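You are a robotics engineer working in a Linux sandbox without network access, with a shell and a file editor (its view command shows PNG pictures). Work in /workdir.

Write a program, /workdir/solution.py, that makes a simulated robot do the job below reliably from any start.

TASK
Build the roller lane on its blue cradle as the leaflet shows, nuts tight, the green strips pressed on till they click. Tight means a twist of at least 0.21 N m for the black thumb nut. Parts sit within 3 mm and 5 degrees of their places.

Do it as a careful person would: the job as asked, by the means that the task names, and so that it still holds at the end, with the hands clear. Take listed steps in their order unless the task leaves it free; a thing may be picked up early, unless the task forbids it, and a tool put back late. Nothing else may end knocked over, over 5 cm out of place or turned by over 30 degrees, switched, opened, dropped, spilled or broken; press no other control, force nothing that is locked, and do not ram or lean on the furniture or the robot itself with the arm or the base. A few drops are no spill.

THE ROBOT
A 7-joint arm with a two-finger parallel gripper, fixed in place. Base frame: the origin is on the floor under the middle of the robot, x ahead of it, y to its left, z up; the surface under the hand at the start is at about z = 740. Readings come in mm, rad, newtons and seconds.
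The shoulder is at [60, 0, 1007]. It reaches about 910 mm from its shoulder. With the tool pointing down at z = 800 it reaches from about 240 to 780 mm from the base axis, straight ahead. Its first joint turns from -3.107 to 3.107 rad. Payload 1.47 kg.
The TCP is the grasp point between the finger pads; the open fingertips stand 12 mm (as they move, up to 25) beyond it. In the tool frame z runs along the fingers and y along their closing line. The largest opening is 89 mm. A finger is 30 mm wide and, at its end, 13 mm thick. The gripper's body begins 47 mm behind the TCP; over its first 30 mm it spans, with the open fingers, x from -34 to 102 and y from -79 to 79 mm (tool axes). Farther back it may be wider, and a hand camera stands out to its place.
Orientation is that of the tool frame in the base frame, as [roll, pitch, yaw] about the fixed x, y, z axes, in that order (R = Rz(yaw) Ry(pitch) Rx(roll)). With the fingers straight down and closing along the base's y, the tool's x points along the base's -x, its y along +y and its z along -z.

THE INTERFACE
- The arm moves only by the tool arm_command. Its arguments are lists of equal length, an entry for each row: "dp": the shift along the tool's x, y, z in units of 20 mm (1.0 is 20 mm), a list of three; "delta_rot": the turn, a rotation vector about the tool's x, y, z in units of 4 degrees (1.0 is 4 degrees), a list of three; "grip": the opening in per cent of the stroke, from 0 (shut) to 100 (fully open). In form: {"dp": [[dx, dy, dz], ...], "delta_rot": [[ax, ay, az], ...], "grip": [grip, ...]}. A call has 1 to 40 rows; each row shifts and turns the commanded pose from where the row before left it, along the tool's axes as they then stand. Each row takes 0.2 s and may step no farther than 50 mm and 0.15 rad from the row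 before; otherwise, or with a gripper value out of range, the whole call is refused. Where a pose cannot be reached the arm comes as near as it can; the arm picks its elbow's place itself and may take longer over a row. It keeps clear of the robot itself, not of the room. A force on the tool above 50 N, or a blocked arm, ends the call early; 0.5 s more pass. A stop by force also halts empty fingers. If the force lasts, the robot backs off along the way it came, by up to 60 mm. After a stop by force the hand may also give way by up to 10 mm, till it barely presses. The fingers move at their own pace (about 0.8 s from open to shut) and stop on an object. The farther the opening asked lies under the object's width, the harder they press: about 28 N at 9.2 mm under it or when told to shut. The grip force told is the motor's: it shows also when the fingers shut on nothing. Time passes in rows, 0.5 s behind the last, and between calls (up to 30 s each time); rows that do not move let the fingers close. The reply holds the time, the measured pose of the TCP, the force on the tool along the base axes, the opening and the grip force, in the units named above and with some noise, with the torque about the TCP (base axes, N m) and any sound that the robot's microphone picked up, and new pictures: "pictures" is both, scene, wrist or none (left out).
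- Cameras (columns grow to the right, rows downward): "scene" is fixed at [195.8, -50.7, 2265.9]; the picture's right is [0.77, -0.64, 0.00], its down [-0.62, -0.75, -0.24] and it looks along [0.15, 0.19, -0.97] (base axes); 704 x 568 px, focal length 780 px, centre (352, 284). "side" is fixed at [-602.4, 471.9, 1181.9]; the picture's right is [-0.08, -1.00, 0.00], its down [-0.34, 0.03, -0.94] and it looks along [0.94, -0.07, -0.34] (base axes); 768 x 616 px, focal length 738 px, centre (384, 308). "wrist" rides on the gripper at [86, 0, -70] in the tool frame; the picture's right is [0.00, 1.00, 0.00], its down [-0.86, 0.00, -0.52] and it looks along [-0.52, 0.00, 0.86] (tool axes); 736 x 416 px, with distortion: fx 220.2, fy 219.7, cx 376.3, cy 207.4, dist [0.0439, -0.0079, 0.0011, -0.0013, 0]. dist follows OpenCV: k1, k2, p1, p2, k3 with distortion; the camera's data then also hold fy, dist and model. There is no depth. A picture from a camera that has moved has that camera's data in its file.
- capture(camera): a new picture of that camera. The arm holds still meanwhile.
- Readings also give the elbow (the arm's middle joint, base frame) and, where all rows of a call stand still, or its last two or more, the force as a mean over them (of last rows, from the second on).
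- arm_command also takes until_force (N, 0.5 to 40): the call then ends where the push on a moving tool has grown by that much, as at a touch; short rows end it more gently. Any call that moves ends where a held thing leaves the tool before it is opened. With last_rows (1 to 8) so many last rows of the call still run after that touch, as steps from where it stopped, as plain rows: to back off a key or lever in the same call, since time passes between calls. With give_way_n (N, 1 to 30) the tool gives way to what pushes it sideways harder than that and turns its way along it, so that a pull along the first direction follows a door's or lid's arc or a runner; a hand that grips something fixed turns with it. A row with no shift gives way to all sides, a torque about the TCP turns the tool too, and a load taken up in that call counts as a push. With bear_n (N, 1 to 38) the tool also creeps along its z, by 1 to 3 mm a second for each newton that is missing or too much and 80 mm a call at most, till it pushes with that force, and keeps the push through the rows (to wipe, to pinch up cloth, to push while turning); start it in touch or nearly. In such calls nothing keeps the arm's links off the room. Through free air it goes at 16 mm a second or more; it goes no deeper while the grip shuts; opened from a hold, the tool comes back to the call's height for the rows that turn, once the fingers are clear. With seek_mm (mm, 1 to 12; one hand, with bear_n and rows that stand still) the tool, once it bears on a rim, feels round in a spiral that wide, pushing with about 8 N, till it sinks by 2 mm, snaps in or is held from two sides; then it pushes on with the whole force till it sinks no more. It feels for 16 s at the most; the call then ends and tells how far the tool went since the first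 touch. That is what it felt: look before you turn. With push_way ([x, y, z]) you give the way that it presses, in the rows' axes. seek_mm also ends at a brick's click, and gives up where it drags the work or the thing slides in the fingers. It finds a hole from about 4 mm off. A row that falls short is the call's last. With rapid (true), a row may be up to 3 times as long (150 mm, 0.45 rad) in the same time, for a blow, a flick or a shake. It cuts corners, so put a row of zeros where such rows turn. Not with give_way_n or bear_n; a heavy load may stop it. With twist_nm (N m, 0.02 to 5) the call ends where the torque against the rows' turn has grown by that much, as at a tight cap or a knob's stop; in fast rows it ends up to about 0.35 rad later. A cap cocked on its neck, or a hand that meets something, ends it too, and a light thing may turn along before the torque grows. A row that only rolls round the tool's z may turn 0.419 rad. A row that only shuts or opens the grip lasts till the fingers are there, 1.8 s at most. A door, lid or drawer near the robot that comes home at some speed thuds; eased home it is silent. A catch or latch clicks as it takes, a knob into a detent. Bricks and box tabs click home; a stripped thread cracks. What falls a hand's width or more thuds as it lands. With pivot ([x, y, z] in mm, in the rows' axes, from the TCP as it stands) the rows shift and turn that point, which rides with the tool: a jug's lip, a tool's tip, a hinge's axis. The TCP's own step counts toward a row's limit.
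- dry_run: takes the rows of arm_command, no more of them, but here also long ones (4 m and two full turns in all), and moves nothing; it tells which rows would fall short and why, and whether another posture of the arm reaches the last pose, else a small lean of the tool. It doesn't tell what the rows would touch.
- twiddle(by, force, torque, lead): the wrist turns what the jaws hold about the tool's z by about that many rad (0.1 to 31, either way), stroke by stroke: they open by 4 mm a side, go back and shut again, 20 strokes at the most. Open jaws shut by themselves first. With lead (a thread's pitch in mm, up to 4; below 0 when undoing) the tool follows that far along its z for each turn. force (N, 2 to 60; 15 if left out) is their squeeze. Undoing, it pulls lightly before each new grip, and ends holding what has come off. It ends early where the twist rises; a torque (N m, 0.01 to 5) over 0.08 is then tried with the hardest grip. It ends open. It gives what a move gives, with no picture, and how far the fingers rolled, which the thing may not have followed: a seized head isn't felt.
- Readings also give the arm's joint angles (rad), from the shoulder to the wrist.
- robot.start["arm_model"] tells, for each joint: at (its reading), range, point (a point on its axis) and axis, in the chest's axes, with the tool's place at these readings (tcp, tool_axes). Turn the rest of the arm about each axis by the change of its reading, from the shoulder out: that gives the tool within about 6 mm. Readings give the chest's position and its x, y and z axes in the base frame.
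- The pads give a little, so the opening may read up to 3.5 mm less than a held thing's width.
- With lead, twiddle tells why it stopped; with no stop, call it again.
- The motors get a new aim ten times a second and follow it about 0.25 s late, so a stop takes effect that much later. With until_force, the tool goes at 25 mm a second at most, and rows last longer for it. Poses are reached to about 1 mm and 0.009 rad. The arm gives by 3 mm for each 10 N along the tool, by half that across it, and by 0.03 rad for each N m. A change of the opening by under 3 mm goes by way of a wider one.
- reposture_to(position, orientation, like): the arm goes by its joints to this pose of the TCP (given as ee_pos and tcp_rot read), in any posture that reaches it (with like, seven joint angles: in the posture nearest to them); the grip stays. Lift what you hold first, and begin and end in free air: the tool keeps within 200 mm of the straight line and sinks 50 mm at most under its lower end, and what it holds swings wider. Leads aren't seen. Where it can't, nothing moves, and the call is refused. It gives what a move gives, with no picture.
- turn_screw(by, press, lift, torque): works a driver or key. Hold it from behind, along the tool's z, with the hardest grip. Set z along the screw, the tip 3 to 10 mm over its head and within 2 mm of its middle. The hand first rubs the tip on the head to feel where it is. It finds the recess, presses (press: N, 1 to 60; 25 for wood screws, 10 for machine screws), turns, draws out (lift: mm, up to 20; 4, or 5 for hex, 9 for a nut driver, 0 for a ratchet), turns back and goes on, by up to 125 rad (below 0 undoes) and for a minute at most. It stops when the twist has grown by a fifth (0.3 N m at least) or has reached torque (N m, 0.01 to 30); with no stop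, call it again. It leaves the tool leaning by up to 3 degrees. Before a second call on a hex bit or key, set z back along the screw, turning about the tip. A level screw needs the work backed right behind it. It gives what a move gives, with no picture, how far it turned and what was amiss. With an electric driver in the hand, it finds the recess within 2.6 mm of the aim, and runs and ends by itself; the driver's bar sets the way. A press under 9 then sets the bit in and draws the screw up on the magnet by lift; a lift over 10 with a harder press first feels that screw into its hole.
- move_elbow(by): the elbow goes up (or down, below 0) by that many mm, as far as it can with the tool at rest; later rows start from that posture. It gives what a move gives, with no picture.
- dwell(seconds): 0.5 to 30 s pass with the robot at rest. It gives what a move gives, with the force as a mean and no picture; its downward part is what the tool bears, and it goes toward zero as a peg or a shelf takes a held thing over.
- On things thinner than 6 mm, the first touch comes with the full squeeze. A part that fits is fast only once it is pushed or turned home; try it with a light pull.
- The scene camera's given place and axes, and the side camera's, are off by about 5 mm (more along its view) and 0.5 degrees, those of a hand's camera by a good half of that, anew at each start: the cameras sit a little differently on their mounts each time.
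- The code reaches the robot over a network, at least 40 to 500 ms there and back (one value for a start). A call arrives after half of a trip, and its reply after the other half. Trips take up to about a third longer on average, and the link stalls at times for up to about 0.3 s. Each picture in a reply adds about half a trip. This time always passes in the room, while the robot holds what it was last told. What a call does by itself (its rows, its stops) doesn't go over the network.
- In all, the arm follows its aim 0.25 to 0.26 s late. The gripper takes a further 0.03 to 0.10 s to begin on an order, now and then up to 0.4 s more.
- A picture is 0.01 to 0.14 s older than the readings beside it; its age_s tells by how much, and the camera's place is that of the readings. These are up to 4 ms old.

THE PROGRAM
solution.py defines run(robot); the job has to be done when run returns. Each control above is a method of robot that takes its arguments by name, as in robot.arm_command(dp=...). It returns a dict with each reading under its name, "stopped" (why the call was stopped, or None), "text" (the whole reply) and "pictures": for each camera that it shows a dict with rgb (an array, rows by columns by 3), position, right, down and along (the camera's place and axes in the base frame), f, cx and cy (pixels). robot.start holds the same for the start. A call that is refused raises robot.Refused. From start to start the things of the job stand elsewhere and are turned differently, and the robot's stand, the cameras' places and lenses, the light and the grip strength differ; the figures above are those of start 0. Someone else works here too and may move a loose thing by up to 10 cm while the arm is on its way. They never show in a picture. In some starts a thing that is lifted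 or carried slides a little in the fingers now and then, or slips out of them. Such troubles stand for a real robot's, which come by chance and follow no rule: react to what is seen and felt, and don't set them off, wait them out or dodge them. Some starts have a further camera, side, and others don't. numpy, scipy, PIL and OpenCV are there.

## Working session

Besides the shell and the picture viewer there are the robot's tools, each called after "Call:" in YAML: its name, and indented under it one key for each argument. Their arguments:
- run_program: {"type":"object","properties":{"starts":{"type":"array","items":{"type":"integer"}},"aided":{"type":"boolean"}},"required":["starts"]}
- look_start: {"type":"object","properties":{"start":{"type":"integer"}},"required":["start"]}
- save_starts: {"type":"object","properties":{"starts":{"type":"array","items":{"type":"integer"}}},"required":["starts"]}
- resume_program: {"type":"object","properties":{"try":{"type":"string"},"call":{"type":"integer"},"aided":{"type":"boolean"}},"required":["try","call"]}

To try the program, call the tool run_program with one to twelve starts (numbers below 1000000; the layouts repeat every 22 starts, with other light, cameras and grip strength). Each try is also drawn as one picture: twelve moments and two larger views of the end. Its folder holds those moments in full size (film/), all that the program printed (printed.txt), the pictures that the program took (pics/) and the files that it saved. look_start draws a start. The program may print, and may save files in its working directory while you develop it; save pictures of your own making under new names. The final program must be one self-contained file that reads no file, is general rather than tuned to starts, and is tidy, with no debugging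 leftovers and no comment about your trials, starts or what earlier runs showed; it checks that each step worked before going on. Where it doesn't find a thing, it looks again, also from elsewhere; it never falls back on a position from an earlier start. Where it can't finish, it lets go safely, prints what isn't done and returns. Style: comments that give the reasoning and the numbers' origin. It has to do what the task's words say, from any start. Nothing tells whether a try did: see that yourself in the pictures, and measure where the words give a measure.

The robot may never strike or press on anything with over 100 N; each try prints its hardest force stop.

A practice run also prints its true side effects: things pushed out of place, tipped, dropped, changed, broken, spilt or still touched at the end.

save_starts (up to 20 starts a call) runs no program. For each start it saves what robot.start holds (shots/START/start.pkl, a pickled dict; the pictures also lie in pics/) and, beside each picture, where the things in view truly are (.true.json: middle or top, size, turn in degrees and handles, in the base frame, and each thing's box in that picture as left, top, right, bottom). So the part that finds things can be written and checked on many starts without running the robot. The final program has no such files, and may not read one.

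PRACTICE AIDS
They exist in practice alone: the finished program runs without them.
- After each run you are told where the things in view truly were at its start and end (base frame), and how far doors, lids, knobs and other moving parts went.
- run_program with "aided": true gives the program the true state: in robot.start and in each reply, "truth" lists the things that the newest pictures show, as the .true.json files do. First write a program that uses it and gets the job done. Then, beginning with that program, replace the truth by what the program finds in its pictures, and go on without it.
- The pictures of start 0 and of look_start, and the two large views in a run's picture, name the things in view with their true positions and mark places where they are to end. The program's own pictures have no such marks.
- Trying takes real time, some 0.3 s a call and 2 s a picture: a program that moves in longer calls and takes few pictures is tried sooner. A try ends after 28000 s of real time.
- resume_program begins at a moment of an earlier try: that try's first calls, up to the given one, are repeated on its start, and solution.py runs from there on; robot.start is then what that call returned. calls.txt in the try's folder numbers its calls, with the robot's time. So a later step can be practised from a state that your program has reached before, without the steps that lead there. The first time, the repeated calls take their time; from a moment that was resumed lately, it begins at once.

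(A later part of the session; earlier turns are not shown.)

```bash
cd /workdir; cat src/30_sight.py src/40_arm.py
```

```text
# ---------------------------------------------------------------- sight

# The bench's log(R/G) and log(B/G) under a light in which white and grey things have none.
BENCH_TINT = np.array([0.28, -0.39])
# The mix of R, G and B in which a coloured thing's outline is sharpest against wood, shade and grey.
CONTRAST = {"blue": (-1, 0, 1), "green": (-1, 1, 0), "red": (1, -1, 0), "yellow": (0, 1, -1)}


class Camera:
    """What is learnt about a camera: how it really sits on its mount, and how it tints the bench."""

    def __init__(self):
        self.mount, self.level = np.zeros(6), 100.0
        self.votes = np.zeros((40, 50))

    def learn_tint(self, a, b, level):
        """The commonest brown that is not in deep shade is the bench's."""
        lit = (level > 45) & (a - b > 0.45)           # white gets to 0.35 under a warm cast; the bench has over 0.5
        self.votes += np.histogram2d(a[lit], b[lit], self.votes.shape, ((0.1, 0.7), (-0.85, -0.1)))[0]

    @property
    def tint(self):
        if self.votes.sum() < 3000:
            return BENCH_TINT
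        i, j = np.unravel_index(cv2.GaussianBlur(self.votes, (0, 0), 2).argmax(), self.votes.shape)
        return np.array([0.1 + (i + 0.5) * 0.015, -0.85 + (j + 0.5) * 0.015])


class View:
    """A picture with its camera's place, and with a map (0 to 255) for each colour of the kit."""

    def __init__(self, picture, camera, hand=None):
        self.camera, self.rgb = camera, picture["rgb"]
        axes = np.array([picture["right"], picture["down"], picture["along"]]).T
        self.given = frame(picture["position"], Rotation.from_matrix(axes).as_matrix())
        self.focal = np.array([picture["f"], picture.get("fy", picture["f"])])
        self.centre, self.dist = np.array([picture["cx"], picture["cy"]]), picture.get("dist", np.zeros(5))
        self.open = np.full(self.rgb.shape[:2], 255, np.uint8)
        if hand is not None:
            self._blank(*hand)
        self.maps = self._colours()

    @property
    def pose(self):
        return nudged(self.given, self.camera.mount)

    def _blank(self, shape, T):
        """Leaves out the pixels that show the hand."""
        for corners in shape.corners[:-2]:
            uv = self.project(apply(T, corners), widest=6)
            cv2.fillConvexPoly(self.open, cv2.convexHull(uv[uv[:, 0] > -999].astype(np.int32)), 0)
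        self.open[374:] = 0                           # the gripper's body fills the rows from here down
        self.open = cv2.erode(self.open, np.ones((5, 5)))

    def _colours(self):
        # Ratios of the channels hold in light and shade alike; the 5 tames the grain in dark places.
        rgb = cv2.GaussianBlur(self.rgb.astype(np.float32), (0, 0), 0.6) + 5
        a, b, level = np.log(rgb[..., 0] / rgb[..., 1]), np.log(rgb[..., 2] / rgb[..., 1]), rgb.mean(2)
        if self.given[2, 3] > BENCH + 250:            # from nearer, the tray may outvote the bench
            self.camera.learn_tint(a, b, level)
        cast = self.camera.tint - BENCH_TINT
        a, b = a - cast[0], b - cast[1]
        bench = (np.abs(a - BENCH_TINT[0]) < 0.06) & (np.abs(b - BENCH_TINT[1]) < 0.08)
        if bench.sum() > 5000:
            self.camera.level = np.median(level[bench])
        light = np.log(level / self.camera.level)
        # Each ramp spans the gap between two clusters of these ratios in pictures of the kit.
        green = ramp(a, -0.1, -0.3) * ramp(b, 0.0, -0.12)
        red = ramp(a, 0.55, 0.8) * ramp(a + 1.3 * b, -0.15, 0.1)
        # In shade, yellow and brass differ from the olive floor only by being purer and redder.
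        lit = ramp(light, -0.6, -0.3)
        yellow = ramp(b, -0.25, -0.45) * ramp(a + 0.12 * b, 0.1, 0.02) * ramp(a, -0.2, -0.1) * lit
        yellow = np.maximum(yellow, ramp(b, -1.25, -1.5) * ramp(a + 0.12 * b, 0.2, 0.1) * ramp(a, -0.2, -0.1))
        brass = ramp(b, -0.75, -1.05) * ramp(a + 0.12 * b, -0.02, 0.05) * np.maximum(lit, ramp(a, 0.3, 0.42)) * (1 - red)
        brass = cv2.morphologyEx(brass, cv2.MORPH_CLOSE, np.ones((9, 9)))            # over its white highlight
        grey = ramp(np.abs(a - b), 0.38, 0.2) * (1 - green)
        wood = ramp(a - b, 0.22, 0.4) * ramp(a, 0.04, 0.1) * ramp(light, -1.5, -1.0) * (1 - red) * (1 - yellow)
        maps = dict(blue=ramp(b - a, 0.2, 0.45) * ramp(b, 0.05, 0.2), green=green, red=red, yellow=yellow,
                    brass=brass, pale=grey * ramp(light, -0.8, -0.4), wood=wood,
                    dark=np.maximum(grey * ramp(light, 0.5, 0.2), ramp(light, -1.1, -1.5)),
                    tan=wood * ramp(a + 0.72 * b, -0.02, -0.09))
        return {name: (255 * m).astype(np.uint8) for name, m in maps.items()}

    def project(self, points, widest=4.0):
        """Pixel places of points; -9999 for those behind the camera or beyond the lens model's field."""
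        Y = apply(inv(self.pose), points)
        depth = np.maximum(Y[..., 2], 1.0)
        x, y = Y[..., 0] / depth, Y[..., 1] / depth
        r = x * x + y * y
        k1, k2, p1, p2 = self.dist[:4]
        g = 1 + k1 * r + k2 * r * r
        uv = np.stack([x * g + 2 * p1 * x * y + p2 * (r + 2 * x * x),
                       y * g + p1 * (r + 2 * y * y) + 2 * p2 * x * y], -1) * self.focal + self.centre
        uv[(r > widest) | (Y[..., 2] < 5)] = -9999
        return uv

    def sharpness(self, point):
        """How well the view shows the place: the more for being near, nothing if it is out of the picture."""
        uv = self.project(point + 30 * np.vstack([np.eye(3), -np.eye(3)]))
        return self.sample(self.open, uv[None]).mean() / np.linalg.norm(point - self.pose[:3, 3])

    @staticmethod
    def sample(image, uv, how=cv2.INTER_LINEAR):
        return cv2.remap(image, uv.astype(np.float32), None, how)


class Plan:
    """The views laid on top of each other on level planes, over a rectangle of the frame `site`.

    On the plane through a thing all views agree about its outline, whatever their slant."""

    def __init__(self, views, site, xs, ys, cell=3.0):
        self.views, self.site, self.cell = views, site, cell
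        self.xy = np.stack(np.meshgrid(np.arange(*xs, cell), np.arange(*ys, cell)), -1)

    def layer(self, height, *colours):
        """The mean of these colours' maps (0 to 1) at that height over the bench; 0 where no view shows it."""
        points = apply(self.site, np.dstack([self.xy, np.full(self.xy.shape[:2], height)]))
        sums, total = 0.0, 1e-9
        for view in self.views:
            uv, ray = view.project(points), view.pose[:3, 3] - points
            # Steep, near views count most: they are sharpest and have least in the way.
            weight = (view.sample(view.open, uv) > 250) * (200 * ray[..., 2] / (ray * ray).sum(2)) ** 4
            sums = sums + weight * np.array([view.sample(view.maps[c], uv) for c in colours])
            total = total + weight
        return (sums / total / 255).astype(np.float32)

    def footprint(self, shape, T, painted=False):
        """The cells under the thing, or under its painted solids only."""
        mask = np.zeros(self.xy.shape[:2], np.uint8)
        for corners in itertools.compress(shape.corners, shape.painted | (not painted)):
            uv = (apply(inv(self.site) @ T, corners)[:, :2] - self.xy[0, 0]) / self.cell
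            cv2.fillConvexPoly(mask, cv2.convexHull((uv * 16).astype(np.int32)), 1, shift=4)
        return mask

    def candidates(self, shape, rest, height, span, count, taken=(), on_wood=True):
        """Likely poses of a thing that lies as in `rest`, turned by up to `span` degrees.

        They are ranked by its colour inside the outline times bare wood round about: that passes
        over the leaflet's drawings and the parts on the next bench."""
        coats = shape.coats if rest[2, 2] < 0.9 else [shape]            # upright, the first coat covers the second
        *insides, wood = self.layer(height, *(coat.colour for coat in coats), "wood")
        around = (1 - np.max(insides, 0)) * (wood if on_wood else 1)
        for other, T in taken:
            insides[0][self.footprint(other, T, painted=True) > 0] = 0
        half = self.cell * (int((np.linalg.norm(shape.hull, axis=1).max() + 15) / self.cell) + 1)
        stencil = Plan([], np.eye(4), (-half, half + 1), (-half, half + 1), self.cell)

        def mean(image, mask):
            return np.abs(cv2.filter2D(image, -1, np.float32(mask / mask.sum()), borderType=cv2.BORDER_CONSTANT))

        best, turn = np.zeros(wood.shape), np.zeros(wood.shape)
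        for yaw in range(0, span, 3 if shape.radius > 100 else 9):       # steps that move its ends by 4 mm
            masks = [stencil.footprint(coat, spin(2, yaw) @ rest, painted=True) for coat in coats]
            away = cv2.distanceTransform(1 - np.max(masks, 0), cv2.DIST_L2, 3) * self.cell
            # Two colours side by side are seldom chance, so they need not be as clear as one.
            score = np.min(list(map(mean, insides, masks)), 0) ** (1 / len(coats)) * mean(around, (away > 3) & (away < 13))
            best, turn = np.maximum(best, score), np.where(score > best, yaw, turn)
        found, peaks = [], np.argwhere((best >= cv2.dilate(best, np.ones((7, 7)))) & (best > 0.2))
        for i, j in sorted(peaks, key=lambda ij: -best[tuple(ij)]):
            T = self.site @ shift(*self.xy[i, j]) @ spin(2, turn[i, j]) @ rest
            if len(found) < count and not self.overlaps(shape, T, [other for _, other in found]):
                found.append((best[i, j], T))
        return found

    def overlaps(self, shape, T, poses):
        """Whether the thing at T covers so much of itself at one of the poses that it must be the same one."""
        own = self.footprint(shape, T)
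        return any((own & self.footprint(shape, other)).sum() > 0.35 * own.sum() for other in poses)


class Outline:
    """The edge points of a shape at pose T that a view shows, with their outward normals in the picture."""

    def __init__(self, view, shape, T, others=()):
        self.view, self.shape = view, shape
        eye = view.pose[:3, 3]
        own, tangent, out, rim = shape.seen_edges(apply(inv(T), eye))
        X = apply(T, own)
        uv = view.project(X)
        slope = np.stack([view.project(X + 0.1 * e) - uv for e in np.eye(3)], -1) / 0.1
        along = np.einsum("nij,nj->ni", slope, tangent @ T[:3, :3].T)
        normal = unit(along[:, ::-1] * (1, -1))
        pull = np.einsum("ni,nij->nj", normal, slope)       # pixels along the normal for each mm of shift
        sign = np.where((pull * (out @ T[:3, :3].T)).sum(1) < 0, -1.0, 1.0)[:, None]
        normal, pull = normal * sign, pull * sign
        # An outline in front of more of the same thing does not show in its colour.
        rim[rim] = ~shape.hides(apply(inv(T), eye), apply(inv(T), X + 2.5 * unit(pull) + 60 * unit(X - eye))[rim]) \
            if len(shape.boxes) > 1 else True
        keep = view.sample(view.open, uv[None])[0] > 250 if len(uv) else np.zeros(0, bool)
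        for other, B in others:
            if keep.any() and hinders(other, B, eye, shape, T):
                keep[keep] = ~other.hides(apply(inv(B), eye), apply(inv(B), X[keep]), 0.5)
        self.share = (keep & rim).sum() / max(rim.sum(), 1)
        self.scale = view.focal[0] / np.median(np.linalg.norm(X - eye, axis=1))        # pixels for each mm
        # Two edges that run side by side within 2.6 pixels blur into one, which is neither's place.
        crowded = np.zeros(len(uv), bool)
        i, j = np.flatnonzero(keep)[cKDTree(uv[keep]).query_pairs(6, output_type="ndarray")].T
        apart = np.linalg.norm(np.cross(own[i] - own[j], tangent[i]), axis=1)
        pair = (np.abs(((uv[i] - uv[j]) * normal[i]).sum(1)) < 2.6) & (apart > 1.2) \
            & (np.abs((normal[i] * normal[j]).sum(1)) > 0.9)
        crowded[i[pair]] = crowded[j[pair]] = True
        self.uv, self.normal, self.rim, self.lone = uv[keep], normal[keep], rim[keep], ~crowded[keep]
        self.X, self.pull = X[keep], pull[keep]

    def effect(self, T):
        """How far each point moves along its normal with a shift and a turn of the frame T."""
        pull = self.pull @ T[:3, :3]
        return np.c_[pull, np.cross(apply(inv(T), self.X), pull)]

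    def _across(self, image, steps, how=cv2.INTER_LINEAR):
        return self.view.sample(image, self.uv[:, None] + self.normal[:, None] * steps[:, None], how).astype(float)

    def colour_step(self, reach):
        """Where, within `reach` pixels, the thing's colour ends; and how clearly (0 to 1)."""
        side = int(2 * np.clip(2.5 * self.scale, 2, 6))
        steps = np.arange(-int(2 * reach) - side, int(2 * reach) + side + 1) / 2
        total = np.cumsum(self._across(self.view.maps[self.shape.colour], steps), 1) / 255 / side
        drop = 2 * total[:, side:-side] - total[:, :-2 * side] - total[:, 2 * side:]
        steps = steps[side:-side] + 0.25
        k = (drop * np.exp(-0.3 * (steps / reach) ** 2)).argmax(1)
        clear = drop[np.arange(len(k)), k] * self.rim * (self._across(self.view.open, steps[::2]).min(1) > 250)
        return steps[k], np.clip(clear, 0, 1)

    def filled(self):
        """Which points of the outline have the thing's colour 3 to 7 mm inside them."""
        return self.rim & (self._across(self.view.maps[self.shape.colour], -self.scale * np.arange(3, 8)).max(1) > 128)

    def sharp_edge(self, reach):
        """Where, within `reach` pixels, the picture changes fastest; and how clearly (0 to 1)."""
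        steps = np.arange(-reach - 1, reach + 1.01, 0.25)
        profile, use = self._across(self.view.rgb, steps, cv2.INTER_CUBIC), self.lone
        if self.shape.colour in CONTRAST:
            profile, use = (profile @ CONTRAST[self.shape.colour])[..., None], use & self.rim
        change = gaussian_filter1d(np.linalg.norm(profile[:, 4:] - profile[:, :-4], axis=2), 1.0, axis=1)
        steps, rows = steps[2:-2], np.arange(len(change))
        peak = (change[:, 1:-1] >= change[:, :-2]) & (change[:, 1:-1] >= change[:, 2:])
        k = (peak * change[:, 1:-1] * np.exp(-0.5 * (steps[1:-1] / reach) ** 2)).argmax(1) + 1
        a, b, c = change[rows, k - 1], change[rows, k], change[rows, k + 1]
        between = np.clip(0.5 * (a - c) / np.minimum(a - 2 * b + c, -1e-6), -1, 1) * 0.25
        return steps[k] + between, ramp(b, 6, 40) * use * peak[rows, k - 1]


def hinders(other, B, eye, shape, T):
    """Whether the ball round the other thing reaches into the cone from the eye to this one."""
    a, b = apply(B, other.middle) - eye, apply(T, shape.middle) - eye
    widths = np.arcsin(np.minimum([other.radius / np.linalg.norm(a), shape.radius / np.linalg.norm(b)], 1))
    return np.arccos(np.clip(unit(a) @ unit(b), -1, 1)) < widths.sum()


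def fit(shape, T, views, doubt, about=np.eye(4), others=(), reach=10.0, calibrate=False):
    """The pose near T at which the shape's edges lie on those in the views.

    `doubt` tells how far T may be off, in mm along and degrees about the axes of T @ about.  Edges
    are sought by colour within `reach` mm, then finely.  With `calibrate`, the camera's place on
    its mount is fitted too."""
    spread = np.r_[doubt[:3], np.radians(doubt[3:])]
    moved, camera = np.zeros(6), views[0].camera
    if calibrate:                                     # the task gives about 3 mm and 0.3 degrees
        spread, moved = np.r_[spread, [3] * 3, [0.005] * 3], np.r_[moved, camera.mount]
    coarse = [r for r in (reach, reach, reach / 2, reach / 4) if r > 2]
    for stage, span in enumerate(coarse + [2.5, 1.5, 1.5]):
        rows = []
        for view, coat in itertools.product(views, shape.coats if stage < len(coarse) else [shape]):
            outline = Outline(view, coat, T, others)
            if outline.rim.sum() >= 8:
                pixels = max(span * outline.scale, 2.0) if stage < len(coarse) else span
                offset, weight = outline.colour_step(pixels) if stage < len(coarse) else outline.sharp_edge(pixels)
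                effect = np.c_[outline.effect(T @ about), -outline.effect(view.pose)][:, :len(spread)]
                rows.append(np.c_[effect, offset, weight, np.full(len(offset), pixels)])
        if not rows:
            break
        rows = np.vstack(rows)
        J, (offset, weight, pixels) = rows[:, :-3], rows[:, -3:].T
        d = np.zeros(len(spread))
        for tolerance in (1.0, 0.7, 0.5, 0.35, 0.25, 0.25, 0.25):          # stray edges count less and less
            w = weight / (1 + ((offset - J @ d) / (tolerance * pixels)) ** 2) ** 2 / (0.5 * pixels) ** 2
            d = np.linalg.solve(J.T @ (J * w[:, None]) + np.diag(spread ** -2),
                                J.T @ (w * offset) - moved / spread ** 2)
        T, moved = nudged(T @ about, d[:6]) @ inv(about), moved + d
        if calibrate:
            camera.mount = moved[6:]
    return T


def match(shape, T, views, others=()):
    """The part of the shape's outline that the views bear out, and the most of it that one of them shows.

    Any shadow may pass for a nut's black head, so its stem has to be there too unless it is hidden
    beneath.  With two colours to go by, an edge counts even where the head merges with a shadow."""
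    coats = shape.coats if T[2, 2] < 0.9 else [shape]
    hits, total, share = np.zeros(len(coats)), np.full(len(coats), 1e-6), 0.0
    for view, (k, coat) in itertools.product(views, enumerate(coats)):
        outline = Outline(view, coat, T, others)
        if outline.rim.sum() >= 8:
            near = max(1.6, 1.5 * outline.scale)
            offset, clear = outline.colour_step(2 * near)
            good = (clear > 0.3) & (np.abs(offset) < near)
            if len(coats) > 1:
                offset, clear = outline.sharp_edge(near)
                good |= (clear > 0.3) & (np.abs(offset) < 0.7 * near) & outline.filled()
            hits[k] += good.sum() * outline.scale ** 2
            total[k] += outline.rim.sum() * outline.scale ** 2
            share = max(share, outline.share)
    return np.prod(hits / total) ** (1 / len(coats)), share


def seam_depths(T, views):
    """How much darker than their sides two lines on a lying strip are: 6 and 16 mm from its lower edge at T."""
    zs = np.arange(2, 20.1, 0.5)
    points = apply(T, np.stack(np.broadcast_arrays(np.arange(-150, 151, 2.0)[:, None], 5, zs), -1))
    tone, total = np.zeros(len(zs)), 1e-9
    for view in views:
        uv = view.project(points)
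        weight = (view.sample(view.open & view.maps["green"], uv).min(1) > 128) * np.ptp(uv, axis=1).sum(1) ** 3
        tone, total = tone + weight @ np.log(view.sample(view.rgb[..., 1], uv) + 10.0), total + weight.sum()
    dip = ((tone[:-8] + tone[8:]) / 2 - tone[4:-4]) / total
    return [dip[np.abs(zs[4:-4] - z) <= 1.5].max() for z in (6, 16)]


def slide_in_fingers(shape, T, pads, view):
    """How a held thing, thought to be at T, has slid between the pads: a motion in the frame `pads`.

    The hand shades it and it hangs over things of its own colour, so this goes by edges alone: of
    all slides along the pads and turns between them, it takes the one that meets the most edge."""
    outline = Outline(view, shape, T)
    tone = cv2.GaussianBlur(np.log(view.rgb.astype(np.float32) + 20), (0, 0), 0.8)
    slopes = [cv2.Sobel(tone, -1, 1 - k, k, scale=1 / 8) * (view.open[..., None] > 250) for k in (0, 1)]
    points, normal = apply(inv(pads), outline.X[outline.lone]), outline.normal[outline.lone]
    shifts = np.array(list(itertools.product(np.arange(-4, 4.1, 0.5), [0], np.arange(-2, 12.1, 0.5))))
    best = (0.0, np.eye(4))
    for pitch in range(-20, 21) if len(points) else ():
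        uv = view.project(apply(pads, apply(spin(1, pitch), points) + shifts[:, None]))
        across = sum(view.sample(slopes[k], uv) * normal[:, k, None] for k in (0, 1))
        edge = np.tanh(np.linalg.norm(across, axis=2) / 0.15).mean(1)
        # One picture cannot tell a slide down from one away from the camera; weight makes it slide down.
        edge -= 0.04 * np.abs(shifts[:, 0]) + 0.004 * np.abs(shifts[:, 2]) + 0.01 * abs(pitch)
        best = max(best, (edge.max(), frame(shifts[edge.argmax()]) @ spin(1, pitch)), key=lambda b: b[0])
    return best[1]


# ---------------------------------------------------------------- the arm

STROKE = 89.0
CAMERA_AT, CAMERA_SLANT = np.array([86.0, 0.0, -70.0]), 31         # in the tool frame, from the task


class Trouble(Exception):
    """A step did not work out.  It can be tried again after a new look."""


def tip_depth(width):
    """How far the fingertips stand beyond the TCP: they swing on 52.6 mm links, deepest at 20 mm."""
    return 25.2 - 52.6 + np.sqrt(52.6 ** 2 - ((width - 20) / 2) ** 2)


@functools.lru_cache(maxsize=None)
def hand(width):
    """The gripper at that opening: fingers, knuckles and links, then its body and the camera."""
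    h, t = width / 2, tip_depth(width)
    return Shape(boxes=mirrored([(-15, 15, h, h + 13, t - 42, t), (-16, 16, h, h + 22, t - 52, t - 34),
                                 (-16, 16, 0.7 * h, 0.6 * h + 36, -60, t - 50)])
                 + [(-38, 38, -56, 56, -220, -47), (38, 106, -30, 30, -130, -54)])


@functools.lru_cache(maxsize=None)
def jaw_space(width):
    """The space between the pads, which they sweep as they shut."""
    return Shape(boxes=[(-15, 15, -width / 2, width / 2, tip_depth(width) - 40, tip_depth(width))])


@functools.lru_cache(maxsize=None)
def fingers(width):
    """Points on the last 40 mm of the fingers."""
    skin = hand(width).skin
    return skin[skin[:, 2] > tip_depth(width) - 40]


def hand_down(p, facing, lean=0.0):
    """The tool at p with its fingers down and its camera looking toward `facing` (degrees).

    A lean above 0 tips the fingers toward the camera's side, so that the camera looks more steeply down."""
    return frame(p) @ spin(2, facing) @ spin(1, 180 + lean)


def pose_of(reply):
    return frame(reply["ee_pos"], Rotation.from_euler("xyz", reply["tcp_rot"]).as_matrix())


def wrapped(degrees):
    return (degrees + 180) % 360 - 180


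class Kinematics:
    """The arm with its elbow straight above the line from shoulder to wrist (third joint at 0)."""

    def __init__(self, start):
        model, chest = start["arm_model"], np.array(start["chest position"])
        self.at, self.limits = np.array(model["at"]), np.array(model["range"])
        self.points, self.axes = np.array(model["point"]) + chest, unit(model["axis"])
        self.tool = frame(np.array(model["tcp"]) + chest,
                          Rotation.from_matrix(np.array(model["tool_axes"]).T).as_matrix())
        self.shoulder, self.wrist = self.points[0], apply(inv(self.tool), self.points[5])

    def bearing(self, p):
        return heading(p - self.shoulder)

    def roll(self, T):
        """About where the last joint stands at that pose (degrees): 0 when the camera faces the robot."""
        return wrapped(self.bearing(T[:3, 3]) - heading(T[:3, 1]) - 90)

    def forward(self, q):
        T, points, axes = np.eye(4), [], []
        turns = Rotation.from_rotvec(self.axes * (q - self.at)[:, None]).as_matrix()
        for point, axis, R in zip(self.points, self.axes, turns):
            points.append(apply(T, point))
            axes.append(T[:3, :3] @ axis)
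            T = T @ frame(point - R @ point, R)
        return T @ self.tool, np.array(points), np.array(axes)

    def solve(self, T):
        """Joint angles for a tool pose, or None near a joint's limit or full stretch."""
        # The sixth joint circles the tool's axis, and by the arm model gets 648 mm from the shoulder at most.
        x, y, z = apply(inv(T), self.shoulder)
        if np.hypot(np.hypot(x, y) - np.hypot(*self.wrist[:2]), z - self.wrist[2]) > 646:
            return None
        if np.linalg.norm((apply(T, (0, 0, -150)) - self.shoulder)[:2]) < 200:     # too near the robot's own body
            return None
        q = np.array([np.radians(self.bearing(T[:3, 3])), 0.3, 0, 1.8, 0, 1.0, np.radians(self.roll(T))])
        free = [0, 1, 3, 4, 5, 6]
        for _ in range(20):
            now, points, axes = self.forward(q)
            turn = Rotation.from_matrix(T[:3, :3] @ now[:3, :3].T).as_rotvec()
            error = np.r_[T[:3, 3] - now[:3, 3], 300 * turn]                   # a rad counts as 300 mm
            if np.linalg.norm(error) < 0.5:
                inside = (q > self.limits[:, 0] + 0.08).all() and (q < self.limits[:, 1] - 0.08).all()
                return q if inside else None
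            J = np.vstack([np.cross(axes, now[:3, 3] - points).T, 300 * axes.T])[:, free]
            d = np.linalg.solve(J.T @ J + 30 * np.eye(6), J.T @ error)
            q[free] += d / max(1.0, np.abs(d).max() / 0.4)
        return None

    def reaches(self, T, bend=-np.pi):
        """Whether the arm gets there with turning room left in its last joint, and its sixth bent by over `bend`."""
        q = self.solve(T) if abs(self.roll(T)) < 135 else None
        return q is not None and q[5] > bend

    def between(self, A, B, step, turn=7.0, roll=None):
        """Poses on the straight way from A to B, turning the way round that the last joint allows."""
        sweep = wrapped(self.bearing(B[:3, 3]) - self.bearing(A[:3, 3]))
        yaw = sweep - self.roll(B) + (self.roll(A) if roll is None else roll + wrapped(self.roll(A) - roll))
        tilt = Rotation.from_matrix((inv(A) @ spin(2, -yaw) @ B)[:3, :3]).as_rotvec()
        n = int(max(distance(A, B) / step, (abs(yaw) + np.degrees(np.linalg.norm(tilt))) / turn)) + 1
        return [frame(A[:3, 3] + t * (B[:3, 3] - A[:3, 3]),
                      spin(2, t * yaw)[:3, :3] @ A[:3, :3] @ Rotation.from_rotvec(t * tilt).as_matrix())
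                for t in np.arange(1, n + 1) / n]


class Arm:
    """Moves in the base frame.  Rows count from the commanded pose, so that is tracked as `aim`."""

    def __init__(self, robot):
        self.robot, self.kin = robot, Kinematics(robot.start)
        self.note(robot.start)
        self.aim, self.opening = self.pose, self.width

    def note(self, reply):
        self.reply, self.pose, self.width = reply, pose_of(reply), reply["width"]
        self.roll = np.degrees(reply["joint angles"][6])

    def rows(self, poses, **how):
        """Runs through the poses, one a row; tells whether the robot ended the move early."""
        for i in range(0, len(poses), 40):
            part = poses[i:i + 40]
            steps = [inv(A) @ B for A, B in zip([self.aim] + part, part)]
            self.note(self.robot.arm_command(
                dp=[(D[:3, 3] / 20).tolist() for D in steps],
                delta_rot=[(Rotation.from_matrix(D[:3, :3]).as_rotvec(degrees=True) / 4).tolist() for D in steps],
                grip=[100 * min(self.opening / STROKE, 1)] * len(steps), **how))
            if self.reply["stopped"] or distance(self.pose, part[-1]) > 12:
                # The aim is now where the tool got to.  On a straight way down, its line is known exactly.
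                straight = "until_force" in how and angle_between(self.aim, part[-1]) < 0.1
                way = unit(part[-1][:3, 3] - self.aim[:3, 3])
                along = way * (way @ (self.pose[:3, 3] - self.aim[:3, 3]))
                self.aim = frame(along) @ self.aim if straight else self.pose
                return True
            self.aim = part[-1]
        return False

    def move(self, T, step=40.0):
        """A move through free air, of `step` mm in each 0.2 s."""
        if self.rows(self.kin.between(self.aim, T, step, roll=self.roll)):
            self.back_off(f"a move ended early ({self.reply['stopped'] or 'it fell short'})")

    def lower(self, depth):
        """Goes down where nothing should be in the way, ready to stop if something is."""
        end = self.aim[2, 3] - depth
        if depth > 0.5 and self.feel(-depth, 6, 2.5) and self.pose[2, 3] > end + 2.5:
            self.back_off("the hand met something on its way down")

    def back_off(self, why):
        """Straight up is the one way that drags nothing along."""
        self.rows(self.kin.between(self.aim, lifted(self.aim, 40), 10))
        raise Trouble(why)

    def settle(self, T, step=15.0):
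        """Goes to T.  A move lands up to 1 mm off, which the readings show, so it then makes up for that."""
        self.move(T, step)
        for _ in range(3):
            miss = (T[:3, 3] - self.pose[:3, 3]) * (1, 1, 0)
            if np.linalg.norm(miss) < 0.45:
                break
            self.move(frame(0.7 * miss) @ self.aim)

    def feel(self, dz, force, step=1.0):
        """Goes up or down by dz till the push on the tool has grown by `force`; tells whether it has."""
        return self.rows(self.kin.between(self.aim, lifted(self.aim, dz), step), until_force=force)

    def seek(self, reach):
        """Feels round for a hole under the held part, and pushes it in as far as it goes."""
        self.note(self.robot.arm_command(dp=[[0, 0, 0]] * 3, delta_rot=[[0, 0, 0]] * 3, grip=[0] * 3, bear_n=8,
                                         seek_mm=reach, push_way=(-UP @ self.aim[:3, :3]).tolist()))
        self.aim = self.pose

    def wipe(self, way, force):
        """Moves by `way` while bearing down with that force."""
        self.rows([self.aim] * 3 + self.kin.between(self.aim, frame(way) @ self.aim, 7), bear_n=force)
        self.aim = self.pose

    def jaws(self, opening):
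        self.opening = opening
        self.rows([self.aim])

    def repose(self):
        """Takes the plain posture where the tool stands, which also makes the aim exactly known again."""
        like = self.kin.solve(self.aim)
        if like is not None:
            with contextlib.suppress(self.robot.Refused):
                self.note(self.robot.reposture_to(
                    position=self.aim[:3, 3].tolist(), like=like.tolist(),
                    orientation=Rotation.from_matrix(self.aim[:3, :3]).as_euler("xyz").tolist()))
```

```bash
cd /workdir; cat src/50_kinds.py src/60_bench.py
```

```text
# ---------------------------------------------------------------- how each part is found and handled

@dataclasses.dataclass(eq=False)
class Kind:
    name: str
    shape: Shape
    count: int = 1
    rests: tuple = ()          # poses in which it lies still, each with the height of the plane to seek it on
    span: int = 180            # degrees after which its outline from above repeats
    twin: np.ndarray = None    # a motion that leaves that outline the same, though not the thing
    least: float = 0.28        # the least product of plan score and outline match that counts as found
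    grips: tuple = ()          # (cost, pose of the tool in its frame, its thickness between the pads)
    twists: tuple = ()         # (cost, turn of the tool that the shutting pads take out again, play a side)
    turns: tuple = (0, 180)    # turns about the upright in which it fits its seat
    entry: float = 0.0         # height over its seat at which it first meets the lane
    home: float = 0.0          # stopped higher than this over its seat, it is caught on something
    probes: tuple = ()         # sideways shifts to try when it is caught
    seek: float = 0.0          # how far it may feel round for its hole or stud when it is caught

    def options(self):
        """Every grip with every twist, the cheapest first: cost, number of the grip, twist and opening."""
        return sorted(((cost + extra, i, twist, round(min(width + 2 * play, STROKE)))
                       for i, (cost, _, width) in enumerate(self.grips) for extra, twist, play in self.twists),
                      key=lambda option: option[0])


def grips(width, about, lows, xs, pitches, corner=15.0, extra=0.0):
    """Grips across y of the part's frame `about`, with the fingertips' lowest corner at the heights `lows`.

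    They may be moved along the part by xs and pitched, which reaches farther but holds worse."""
    return [(extra + 0.5 * (low - lows[0]) + abs(x) / 16 + abs(pitch) / 10,
             about @ hand_down((x, 0, low + corner * abs(np.sin(np.radians(pitch)))), yaw, pitch)
             @ shift(z=-tip_depth(width)), width)
            for low, x, pitch, yaw in itertools.product(lows, both_ways(xs), both_ways(pitches), (0, 180))]


def twists(line, rolls, skews, plays):
    """Turns of the tool about the gripped line and about the upright.  The pads turn the part to suit."""
    return [(abs(roll) / 5 + abs(skew) / 5 + k,
             frame(line) @ spin(2, skew) @ spin(0, roll) @ inv(frame(line)), play + 0.26 * abs(skew) + 0.0035 * skew ** 2)
            for roll, skew, (k, play) in itertools.product(both_ways(rolls), both_ways(skews), enumerate(plays))]


def both_ways(values):
    return sorted({sign * v for v in values for sign in (1, -1)}, key=abs)


def around(*radii):
    return [(0, 0)] + [(r * np.cos(t), r * np.sin(t)) for r in radii for t in np.arange(6) * np.pi / 3 + r]


def rollers(name, shape, count):
    # The fingertips go 7.7 mm past the axis, which leaves them 3 mm over the bench.  The hubs pass
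    # between the rails with 1 mm to spare at each end; else one lands on a slot, 11.5 mm too high.
    # One that lies close along the tray is taken by its end, or with the fingertips over the tray's floor.
    return Kind(name, shape, count, rests=[(shift(z=11), 16), (shift(z=37), 37), (shift(z=56), 56)], twin=shift(z=11),
                grips=grips(22, shift(), (-7.7, -5.5), (0, 14, 28), (10, 20, 30, 45))
                + grips(22, shift(), (-9,), (10, 24), (55,))
                + grips(22, shift(), (-7.7, -5.5, -3.5, -2), (0, 14, 28, 38, 47), (0,)),
                twists=twists((0, 0, 0), (0, 6, 12, 18), (0, 13, 26, 39, 50), (6, 3.5, 2)),
                entry=18, home=7, probes=[(x, 0) for x in both_ways((0, 0.6, 1.2, 2, 3.2))])


# How parts lie that have fallen over.  Taken with the tool leaning one way, and set down with it
# leaning the other way, they are upright again.
LYING_NUT = shift(-36.4, 0, 9.4) @ spin(1, 79.6)           # on the rims of its head and its stem
UPTURNED_NUT = shift(z=44) @ spin(1, 180)
LYING_STOP = shift(-45, 0, 7) @ spin(1, 90) @ spin(2, 90)
LYING_STRIP = shift(0, 11, 5) @ spin(0, 90)
ROUND = range(0, 360, 30)

RAILS = Kind("rail", RAIL, 2, rests=[(np.eye(4), 2)], twin=shift(y=-16) @ spin(2, 180),
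             grips=grips(3, shift(y=-29.5), (8,), (0, 40), (0, 10, 20)),
             twists=twists((0, -29.5, 20), (0, 4, 8), (0,), (9, 4)),
             turns=(0,), entry=19, home=8, probes=around(1.2), seek=3.5)
# A nut slides down its stud to 7.4 mm over the rail, where the thread takes it.
NUTS = Kind("thumb nut", NUT, 4, span=360,
            rests=[(np.eye(4), 37), (LYING_NUT, 15), (lifted(LYING_NUT, 16), 31), (UPTURNED_NUT, 7)],
            grips=grips(30, shift(), (32.5,), (0,), (0, 10, 20, 30, 40), 0)
            + grips(30, inv(LYING_NUT), (5, 9), (0, 10), (0, 20), extra=3)
            + grips(19, inv(LYING_NUT) @ shift(-31), (5, 8), (0, 9), (0, 20), extra=4)
            + grips(19, inv(UPTURNED_NUT), (16,), (4,), (45,), extra=3),
            twists=[(k, spin(2, turn), play) for turn in ROUND for k, play in enumerate((8, 3))],
            turns=ROUND, entry=17, home=12, probes=around(1.2), seek=3.5)
WHITES, REDS = rollers("white roller", WHITE_ROLLER, 6), rollers("red roller", RED_ROLLER, 2)
# A strip's groove takes the rail from 1 mm off, and it clicks only within 3 mm of its place along it.
STRIPS = Kind("guide strip", STRIP, 2, rests=[(np.eye(4), 18), (LYING_STRIP, 8), (shift(z=64), 82)],
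              grips=grips(10, shift(), (9,), (0, 30, 60), (0, 10, 20))
              + grips(22, inv(LYING_STRIP), (2,), (0, 45, 88), (0, 10, 20)),
              twists=twists((0, 0, 15), (0, 6), (0,), (8, 4)),
              entry=9, home=13,
              probes=sorted(itertools.product(both_ways((0, 3, 6, 9)), both_ways((0, 1, 2))),
                            key=lambda p: abs(p[0]) / 2.5 + abs(p[1]))[:17])
STOPS = Kind("end stop", STOP, 1, rests=[(shift(z=9), 60), (LYING_STOP, 10)], span=360, least=0.15,
             grips=grips(14, shift(), (48,), (0, 20), (0, 15, 30), 0)
             + grips(84, inv(LYING_STOP), (1.5,), (0,), (0, 40, 50), extra=3),
             twists=twists((0, 0, 56), (0,), (0,), (8, 4)), entry=21, home=12, probes=around(1.2), seek=3.5)
CRADLES, HOLDERS = Kind("cradle", CRADLE), Kind("holder", HOLDER)
TRAYS = Kind("tray", TRAY, rests=[(np.eye(4), 9)], least=0.08)
LEAFLETS = Kind("leaflet", LEAFLET, rests=[(LEAFLET_LEAN, 0)], least=0.18,
                twin=inv(LEAFLET_LEAN) @ shift(y=143) @ spin(2, 180) @ LEAFLET_LEAN)
# Big pale things come first, so that their corners are not taken for rollers.
SOUGHT = [RAILS, LEAFLETS, STRIPS, STOPS, REDS, WHITES, NUTS, TRAYS]

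# The leaflet's steps 2 to 7, with each part's seat in the cradle's frame.  The nuts go crosswise.
STEPS = ([(RAILS, spin(2, side) @ shift(0, 79, 16)) for side in (0, 180)]
         + [(NUTS, shift(x, y, 19)) for x, y in STUDS]
         + [(kind, shift(x, 0, 37) @ spin(2, 90)) for x, kind in zip(SLOTS, [WHITES] * 4 + [REDS, WHITES, WHITES, REDS])]
         + [(STRIPS, shift(0, y, 44)) for y in (49.5, -49.5)]
         + [(STOPS, shift(178.6, 0, 7.5) @ spin(2, 90))])
LANE = Shape(boxes=[(-162, 162, -98, 98, 0, 66), (162, 192, -44, 44, 0, 74)])       # the room that it takes up


# ---------------------------------------------------------------- what lies where

SITE = (-660, 680), (-240, 520)                     # the part of the bench about the cradle that is in reach
LEVEL = (20, 20, 0.3, 0.2, 0.2, 10)                 # doubt about a thing that lies flat on the bench
LOOSE = (20, 20, 10, 8, 8, 10)                      # and about one that may lie on something


@dataclasses.dataclass(eq=False)
class Thing:
    kind: Kind
    pose: np.ndarray
    fitted: bool = False                            # it is built in
    put_by: bool = False                            # it lies where the robot has laid it down
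    fast: bool = False                              # it has clicked, or has held against a pull
    tried: list = dataclasses.field(default_factory=list)       # tool poses from which it could not be taken

    @property
    def middle(self):
        return apply(self.pose, self.kind.shape.middle)


def at_rest(T, rest):
    """The pose `rest` at the place and heading of T."""
    L = T @ inv(rest)
    return shift(*L[:2, 3], BENCH) @ spin(2, heading(L[:3, 0])) @ rest


def bottom(shape, T):
    return apply(T, shape.hull)[:, 2].min()


class Bench:
    """The things that are known, and the questions that can be asked about them."""

    def __init__(self):
        self.things, self.site, self.plan, self.inland = [], None, None, None

    def shapes(self, but=None):
        return [(t.kind.shape, t.pose) for t in self.things if t is not but]

    def loose(self, kind=None):
        return [t for t in self.things if t.kind.grips and not t.fitted and kind in (None, t.kind)]

    def missing(self, kind):
        return kind.count - sum(t.kind is kind for t in self.things)

    def lacking(self):
        """The kinds of part of which not all are known."""
        return [kind for kind in SOUGHT if kind.grips and self.missing(kind)]

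    def room(self, shape, T, but=None, most=6.0):
        """How near the shape at T comes to the bench or to a known thing, up to `most`."""
        return min([bottom(shape, T) - BENCH + 1.5, most] + [gap(shape, T, *other, most) for other in self.shapes(but)])

    def match(self, thing, views):
        return match(thing.kind.shape, thing.pose, views, self.shapes(thing))

    def follow(self, thing, views, reach):
        """The thing as the views show it, if it has at most been pushed about.  One view can tell that."""
        upright = frame(R=thing.pose[:3, :3].T)
        T = fit(thing.kind.shape, thing.pose, views, LEVEL, upright, self.shapes(thing), reach)
        return T, match(thing.kind.shape, T, views, self.shapes(thing))[0]

    def measure(self, thing, views, reach=10.0):
        """The thing's pose as the views show it, and how well they bear that out."""
        shape, others = thing.kind.shape, self.shapes(thing)
        views = sorted(views, key=lambda v: -v.sharpness(thing.middle))[:4]
        # Its height shows only from two sides.  From one, a shaded flank would pass for a smaller, farther thing.
        if sum(Outline(view, shape, thing.pose, others).share > 0.35 for view in views) < 2:
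            return self.follow(thing, views, reach)
        T = fit(shape, thing.pose, views, LOOSE, others=others, reach=reach)
        # Lying flat is by far the likeliest, and a fit that takes it for granted is the more exact.
        for rest, _ in thing.kind.rests:
            level = at_rest(T, rest)
            if distance(level, T) < 2.5 and angle_between(level, T) < 7:
                T = fit(shape, level, views, LEVEL, inv(rest), others, 0)
        return T, match(shape, T, views, others)[0]

    def guesses(self, kind, plan, anywhere):
        """Where more of the kind may be, each with how well that is borne out, the best first."""
        found, reach = [], 40 if kind is LEAFLETS else 10           # no level plane shows the leaflet sharply
        taken = [(t.kind.shape, t.pose) for t in self.things if t.kind.shape.colour == kind.shape.colour]
        for rest, height in kind.rests if anywhere else kind.rests[:1]:
            span = 1 if kind is NUTS and abs(rest[2, 2]) > 0.9 else kind.span          # upright, it is round
            for score, T in plan.candidates(kind.shape, rest, height, span, self.missing(kind) + 2, taken, not anywhere):
                for start in [T] if kind.twin is None else [T, T @ kind.twin]:
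                    if not anywhere or self.on_bench(T):
                        pose, agreement = self.measure(Thing(kind, start), plan.views, reach)
                        found.append((score * agreement, pose))
        known, best = [t.pose for t in self.things if t.kind is kind], []
        for quality, pose in sorted(found, key=lambda f: -f[0]):
            if not plan.overlaps(kind.shape, pose, known):
                known.append(pose)
                best.append((quality, Thing(kind, pose)))
        return best

    def plan_of(self, views, near=None, half=300):
        """The views' plan of the whole site, or of a square about a point."""
        area = SITE if near is None else [(c - half, c + half) for c in apply(inv(self.site), near)[:2]]
        return Plan(views, self.site, *area)

    def discover(self, plan, kinds=SOUGHT, anywhere=False):
        """Seeks what is missing as it is laid out at first; `anywhere` also fallen over and on other things."""
        for kind in filter(self.missing, kinds):
            for quality, thing in self.guesses(kind, plan, anywhere)[:self.missing(kind)]:
                if quality > kind.least:
                    self.things.append(thing)
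                    if kind is STOPS and thing.pose[2, 2] > 0.99 and gap(STOP, thing.pose, LANE, self.things[0].pose) > 0:
                        self.things = [t for t in self.things if t.kind is not HOLDERS] + [Thing(HOLDERS, thing.pose)]

    def track_tray(self, views):
        """The tray stands loose, and a finger may have pushed it.  Its outline matches by 0.5 at best, else by 0.1."""
        for tray in [t for t in self.things if t.kind is TRAYS and self.match(t, views)[1] > 0.5]:
            pose, agreement = self.follow(tray, views, 10)
            if agreement > 0.3:
                tray.pose = pose
            else:
                self.things.remove(tray)
                self.discover(self.plan_of(views, tray.middle), [TRAYS])
                self.things += [tray] * self.missing(TRAYS)

    def recheck(self, views, near=None):
        """Forgets the loose things (about that point) which are in plain view and yet not there."""
        self.track_tray(views)
        gone = []
        for thing in self.loose():
            if near is None or np.linalg.norm(thing.middle - near) < 110 + thing.kind.shape.radius:
                agreement, share = self.match(thing, views)
                if share > 0.6 and agreement < 0.4:
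                    thing.pose, agreement = self.measure(thing, views)
                    gone += [thing] if agreement < 0.4 else []
        self.things = [t for t in self.things if t not in gone]
        return gone

    def chart(self, views):
        """Notes how far each spot of the site is from the bench's edges.  Things on the bench count as bench."""
        self.plan = plan = Plan(views, self.site, *SITE, cell=5.0)
        wood, tan = plan.layer(0, "wood", "tan")
        top = np.uint8(cv2.blur(wood - tan, (5, 5)) > 0.4)
        for shape, T in self.shapes():
            top |= cv2.dilate(plan.footprint(shape, T), np.ones((5, 5)))
        top = cv2.morphologyEx(top, cv2.MORPH_CLOSE, np.ones((7, 7)))
        self.inland = cv2.distanceTransform(np.pad(top, 1), cv2.DIST_L2, 3)[1:-1, 1:-1] * plan.cell

    def on_bench(self, T, margin=5):
        away = np.linalg.norm(self.plan.xy - apply(inv(self.site), T[:3, 3])[:2], axis=2)
        return self.inland.flat[away.argmin()] > margin

    def ways_out(self, thing):
        """Shifts by which a thing can be drawn into the open, the best first.  Lengthwise it neither rolls nor tips."""
        shape, ways = thing.kind.shape, []
        lengthwise = heading(thing.pose[:3, np.argmax(shape.hi - shape.lo)])

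        def room(T):
            return min(gap(shape, T, *other, 25) for other in self.shapes(thing))

        for side, askew in itertools.product((0, 180), (0, -10, 10)):
            for length in range(10, 250, 10):
                way = apply(spin(2, lengthwise + side + askew), (length, 0, 0))
                T = frame(way) @ thing.pose
                if room(lifted(T, 2)) < min(room(lifted(thing.pose, 2)), 0) - 2 or not self.on_bench(T, 45):
                    break
                ways += [(length / 25 + abs(askew) / 5 - room(T), way)] if length >= 30 else []
        return [way for _, way in sorted(ways, key=lambda w: w[0])]

    def free_spots(self, thing, rest, lane, shoulder, count=30):
        """Poses in which the thing can be put by: well on the bench, clear of all else, near the robot."""
        plan, shape, spots = self.plan, thing.kind.shape, []
        taken = plan.footprint(LANE, lane)
        for other in self.shapes(thing):
            taken |= plan.footprint(*other)
        room = np.minimum(cv2.distanceTransform(1 - taken, cv2.DIST_L2, 3) * plan.cell, self.inland - 25)
        half = plan.cell * int(shape.radius / plan.cell + 8)
        stencil = Plan([], np.eye(4), (-half, half + 1), (-half, half + 1), plan.cell)
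        away = np.linalg.norm(plan.xy - apply(inv(self.site), shoulder)[:2], axis=2)
        for yaw in range(0, 180, 30):
            clear = cv2.erode(room, stencil.footprint(shape, spin(2, yaw) @ rest), borderValue=0)
            # Laid square to the bench's front edge, a roller cannot roll toward it.
            cost = np.abs(away - 470) + 8 * np.maximum(35 - clear, 0) + abs(yaw - 90)
            cost[(clear < 15) | (away > 700)] = np.inf
            while np.isfinite(cost.min()):
                xy = plan.xy[np.unravel_index(cost.argmin(), cost.shape)]
                spots.append((cost.min(), self.site @ shift(*xy) @ spin(2, yaw)))
                cost[np.linalg.norm(plan.xy - xy, axis=2) < 80] = np.inf
        return [T @ spin(2, side) @ rest for _, T in sorted(spots, key=lambda s: s[0])[:count] for side in (0, 180)]
```

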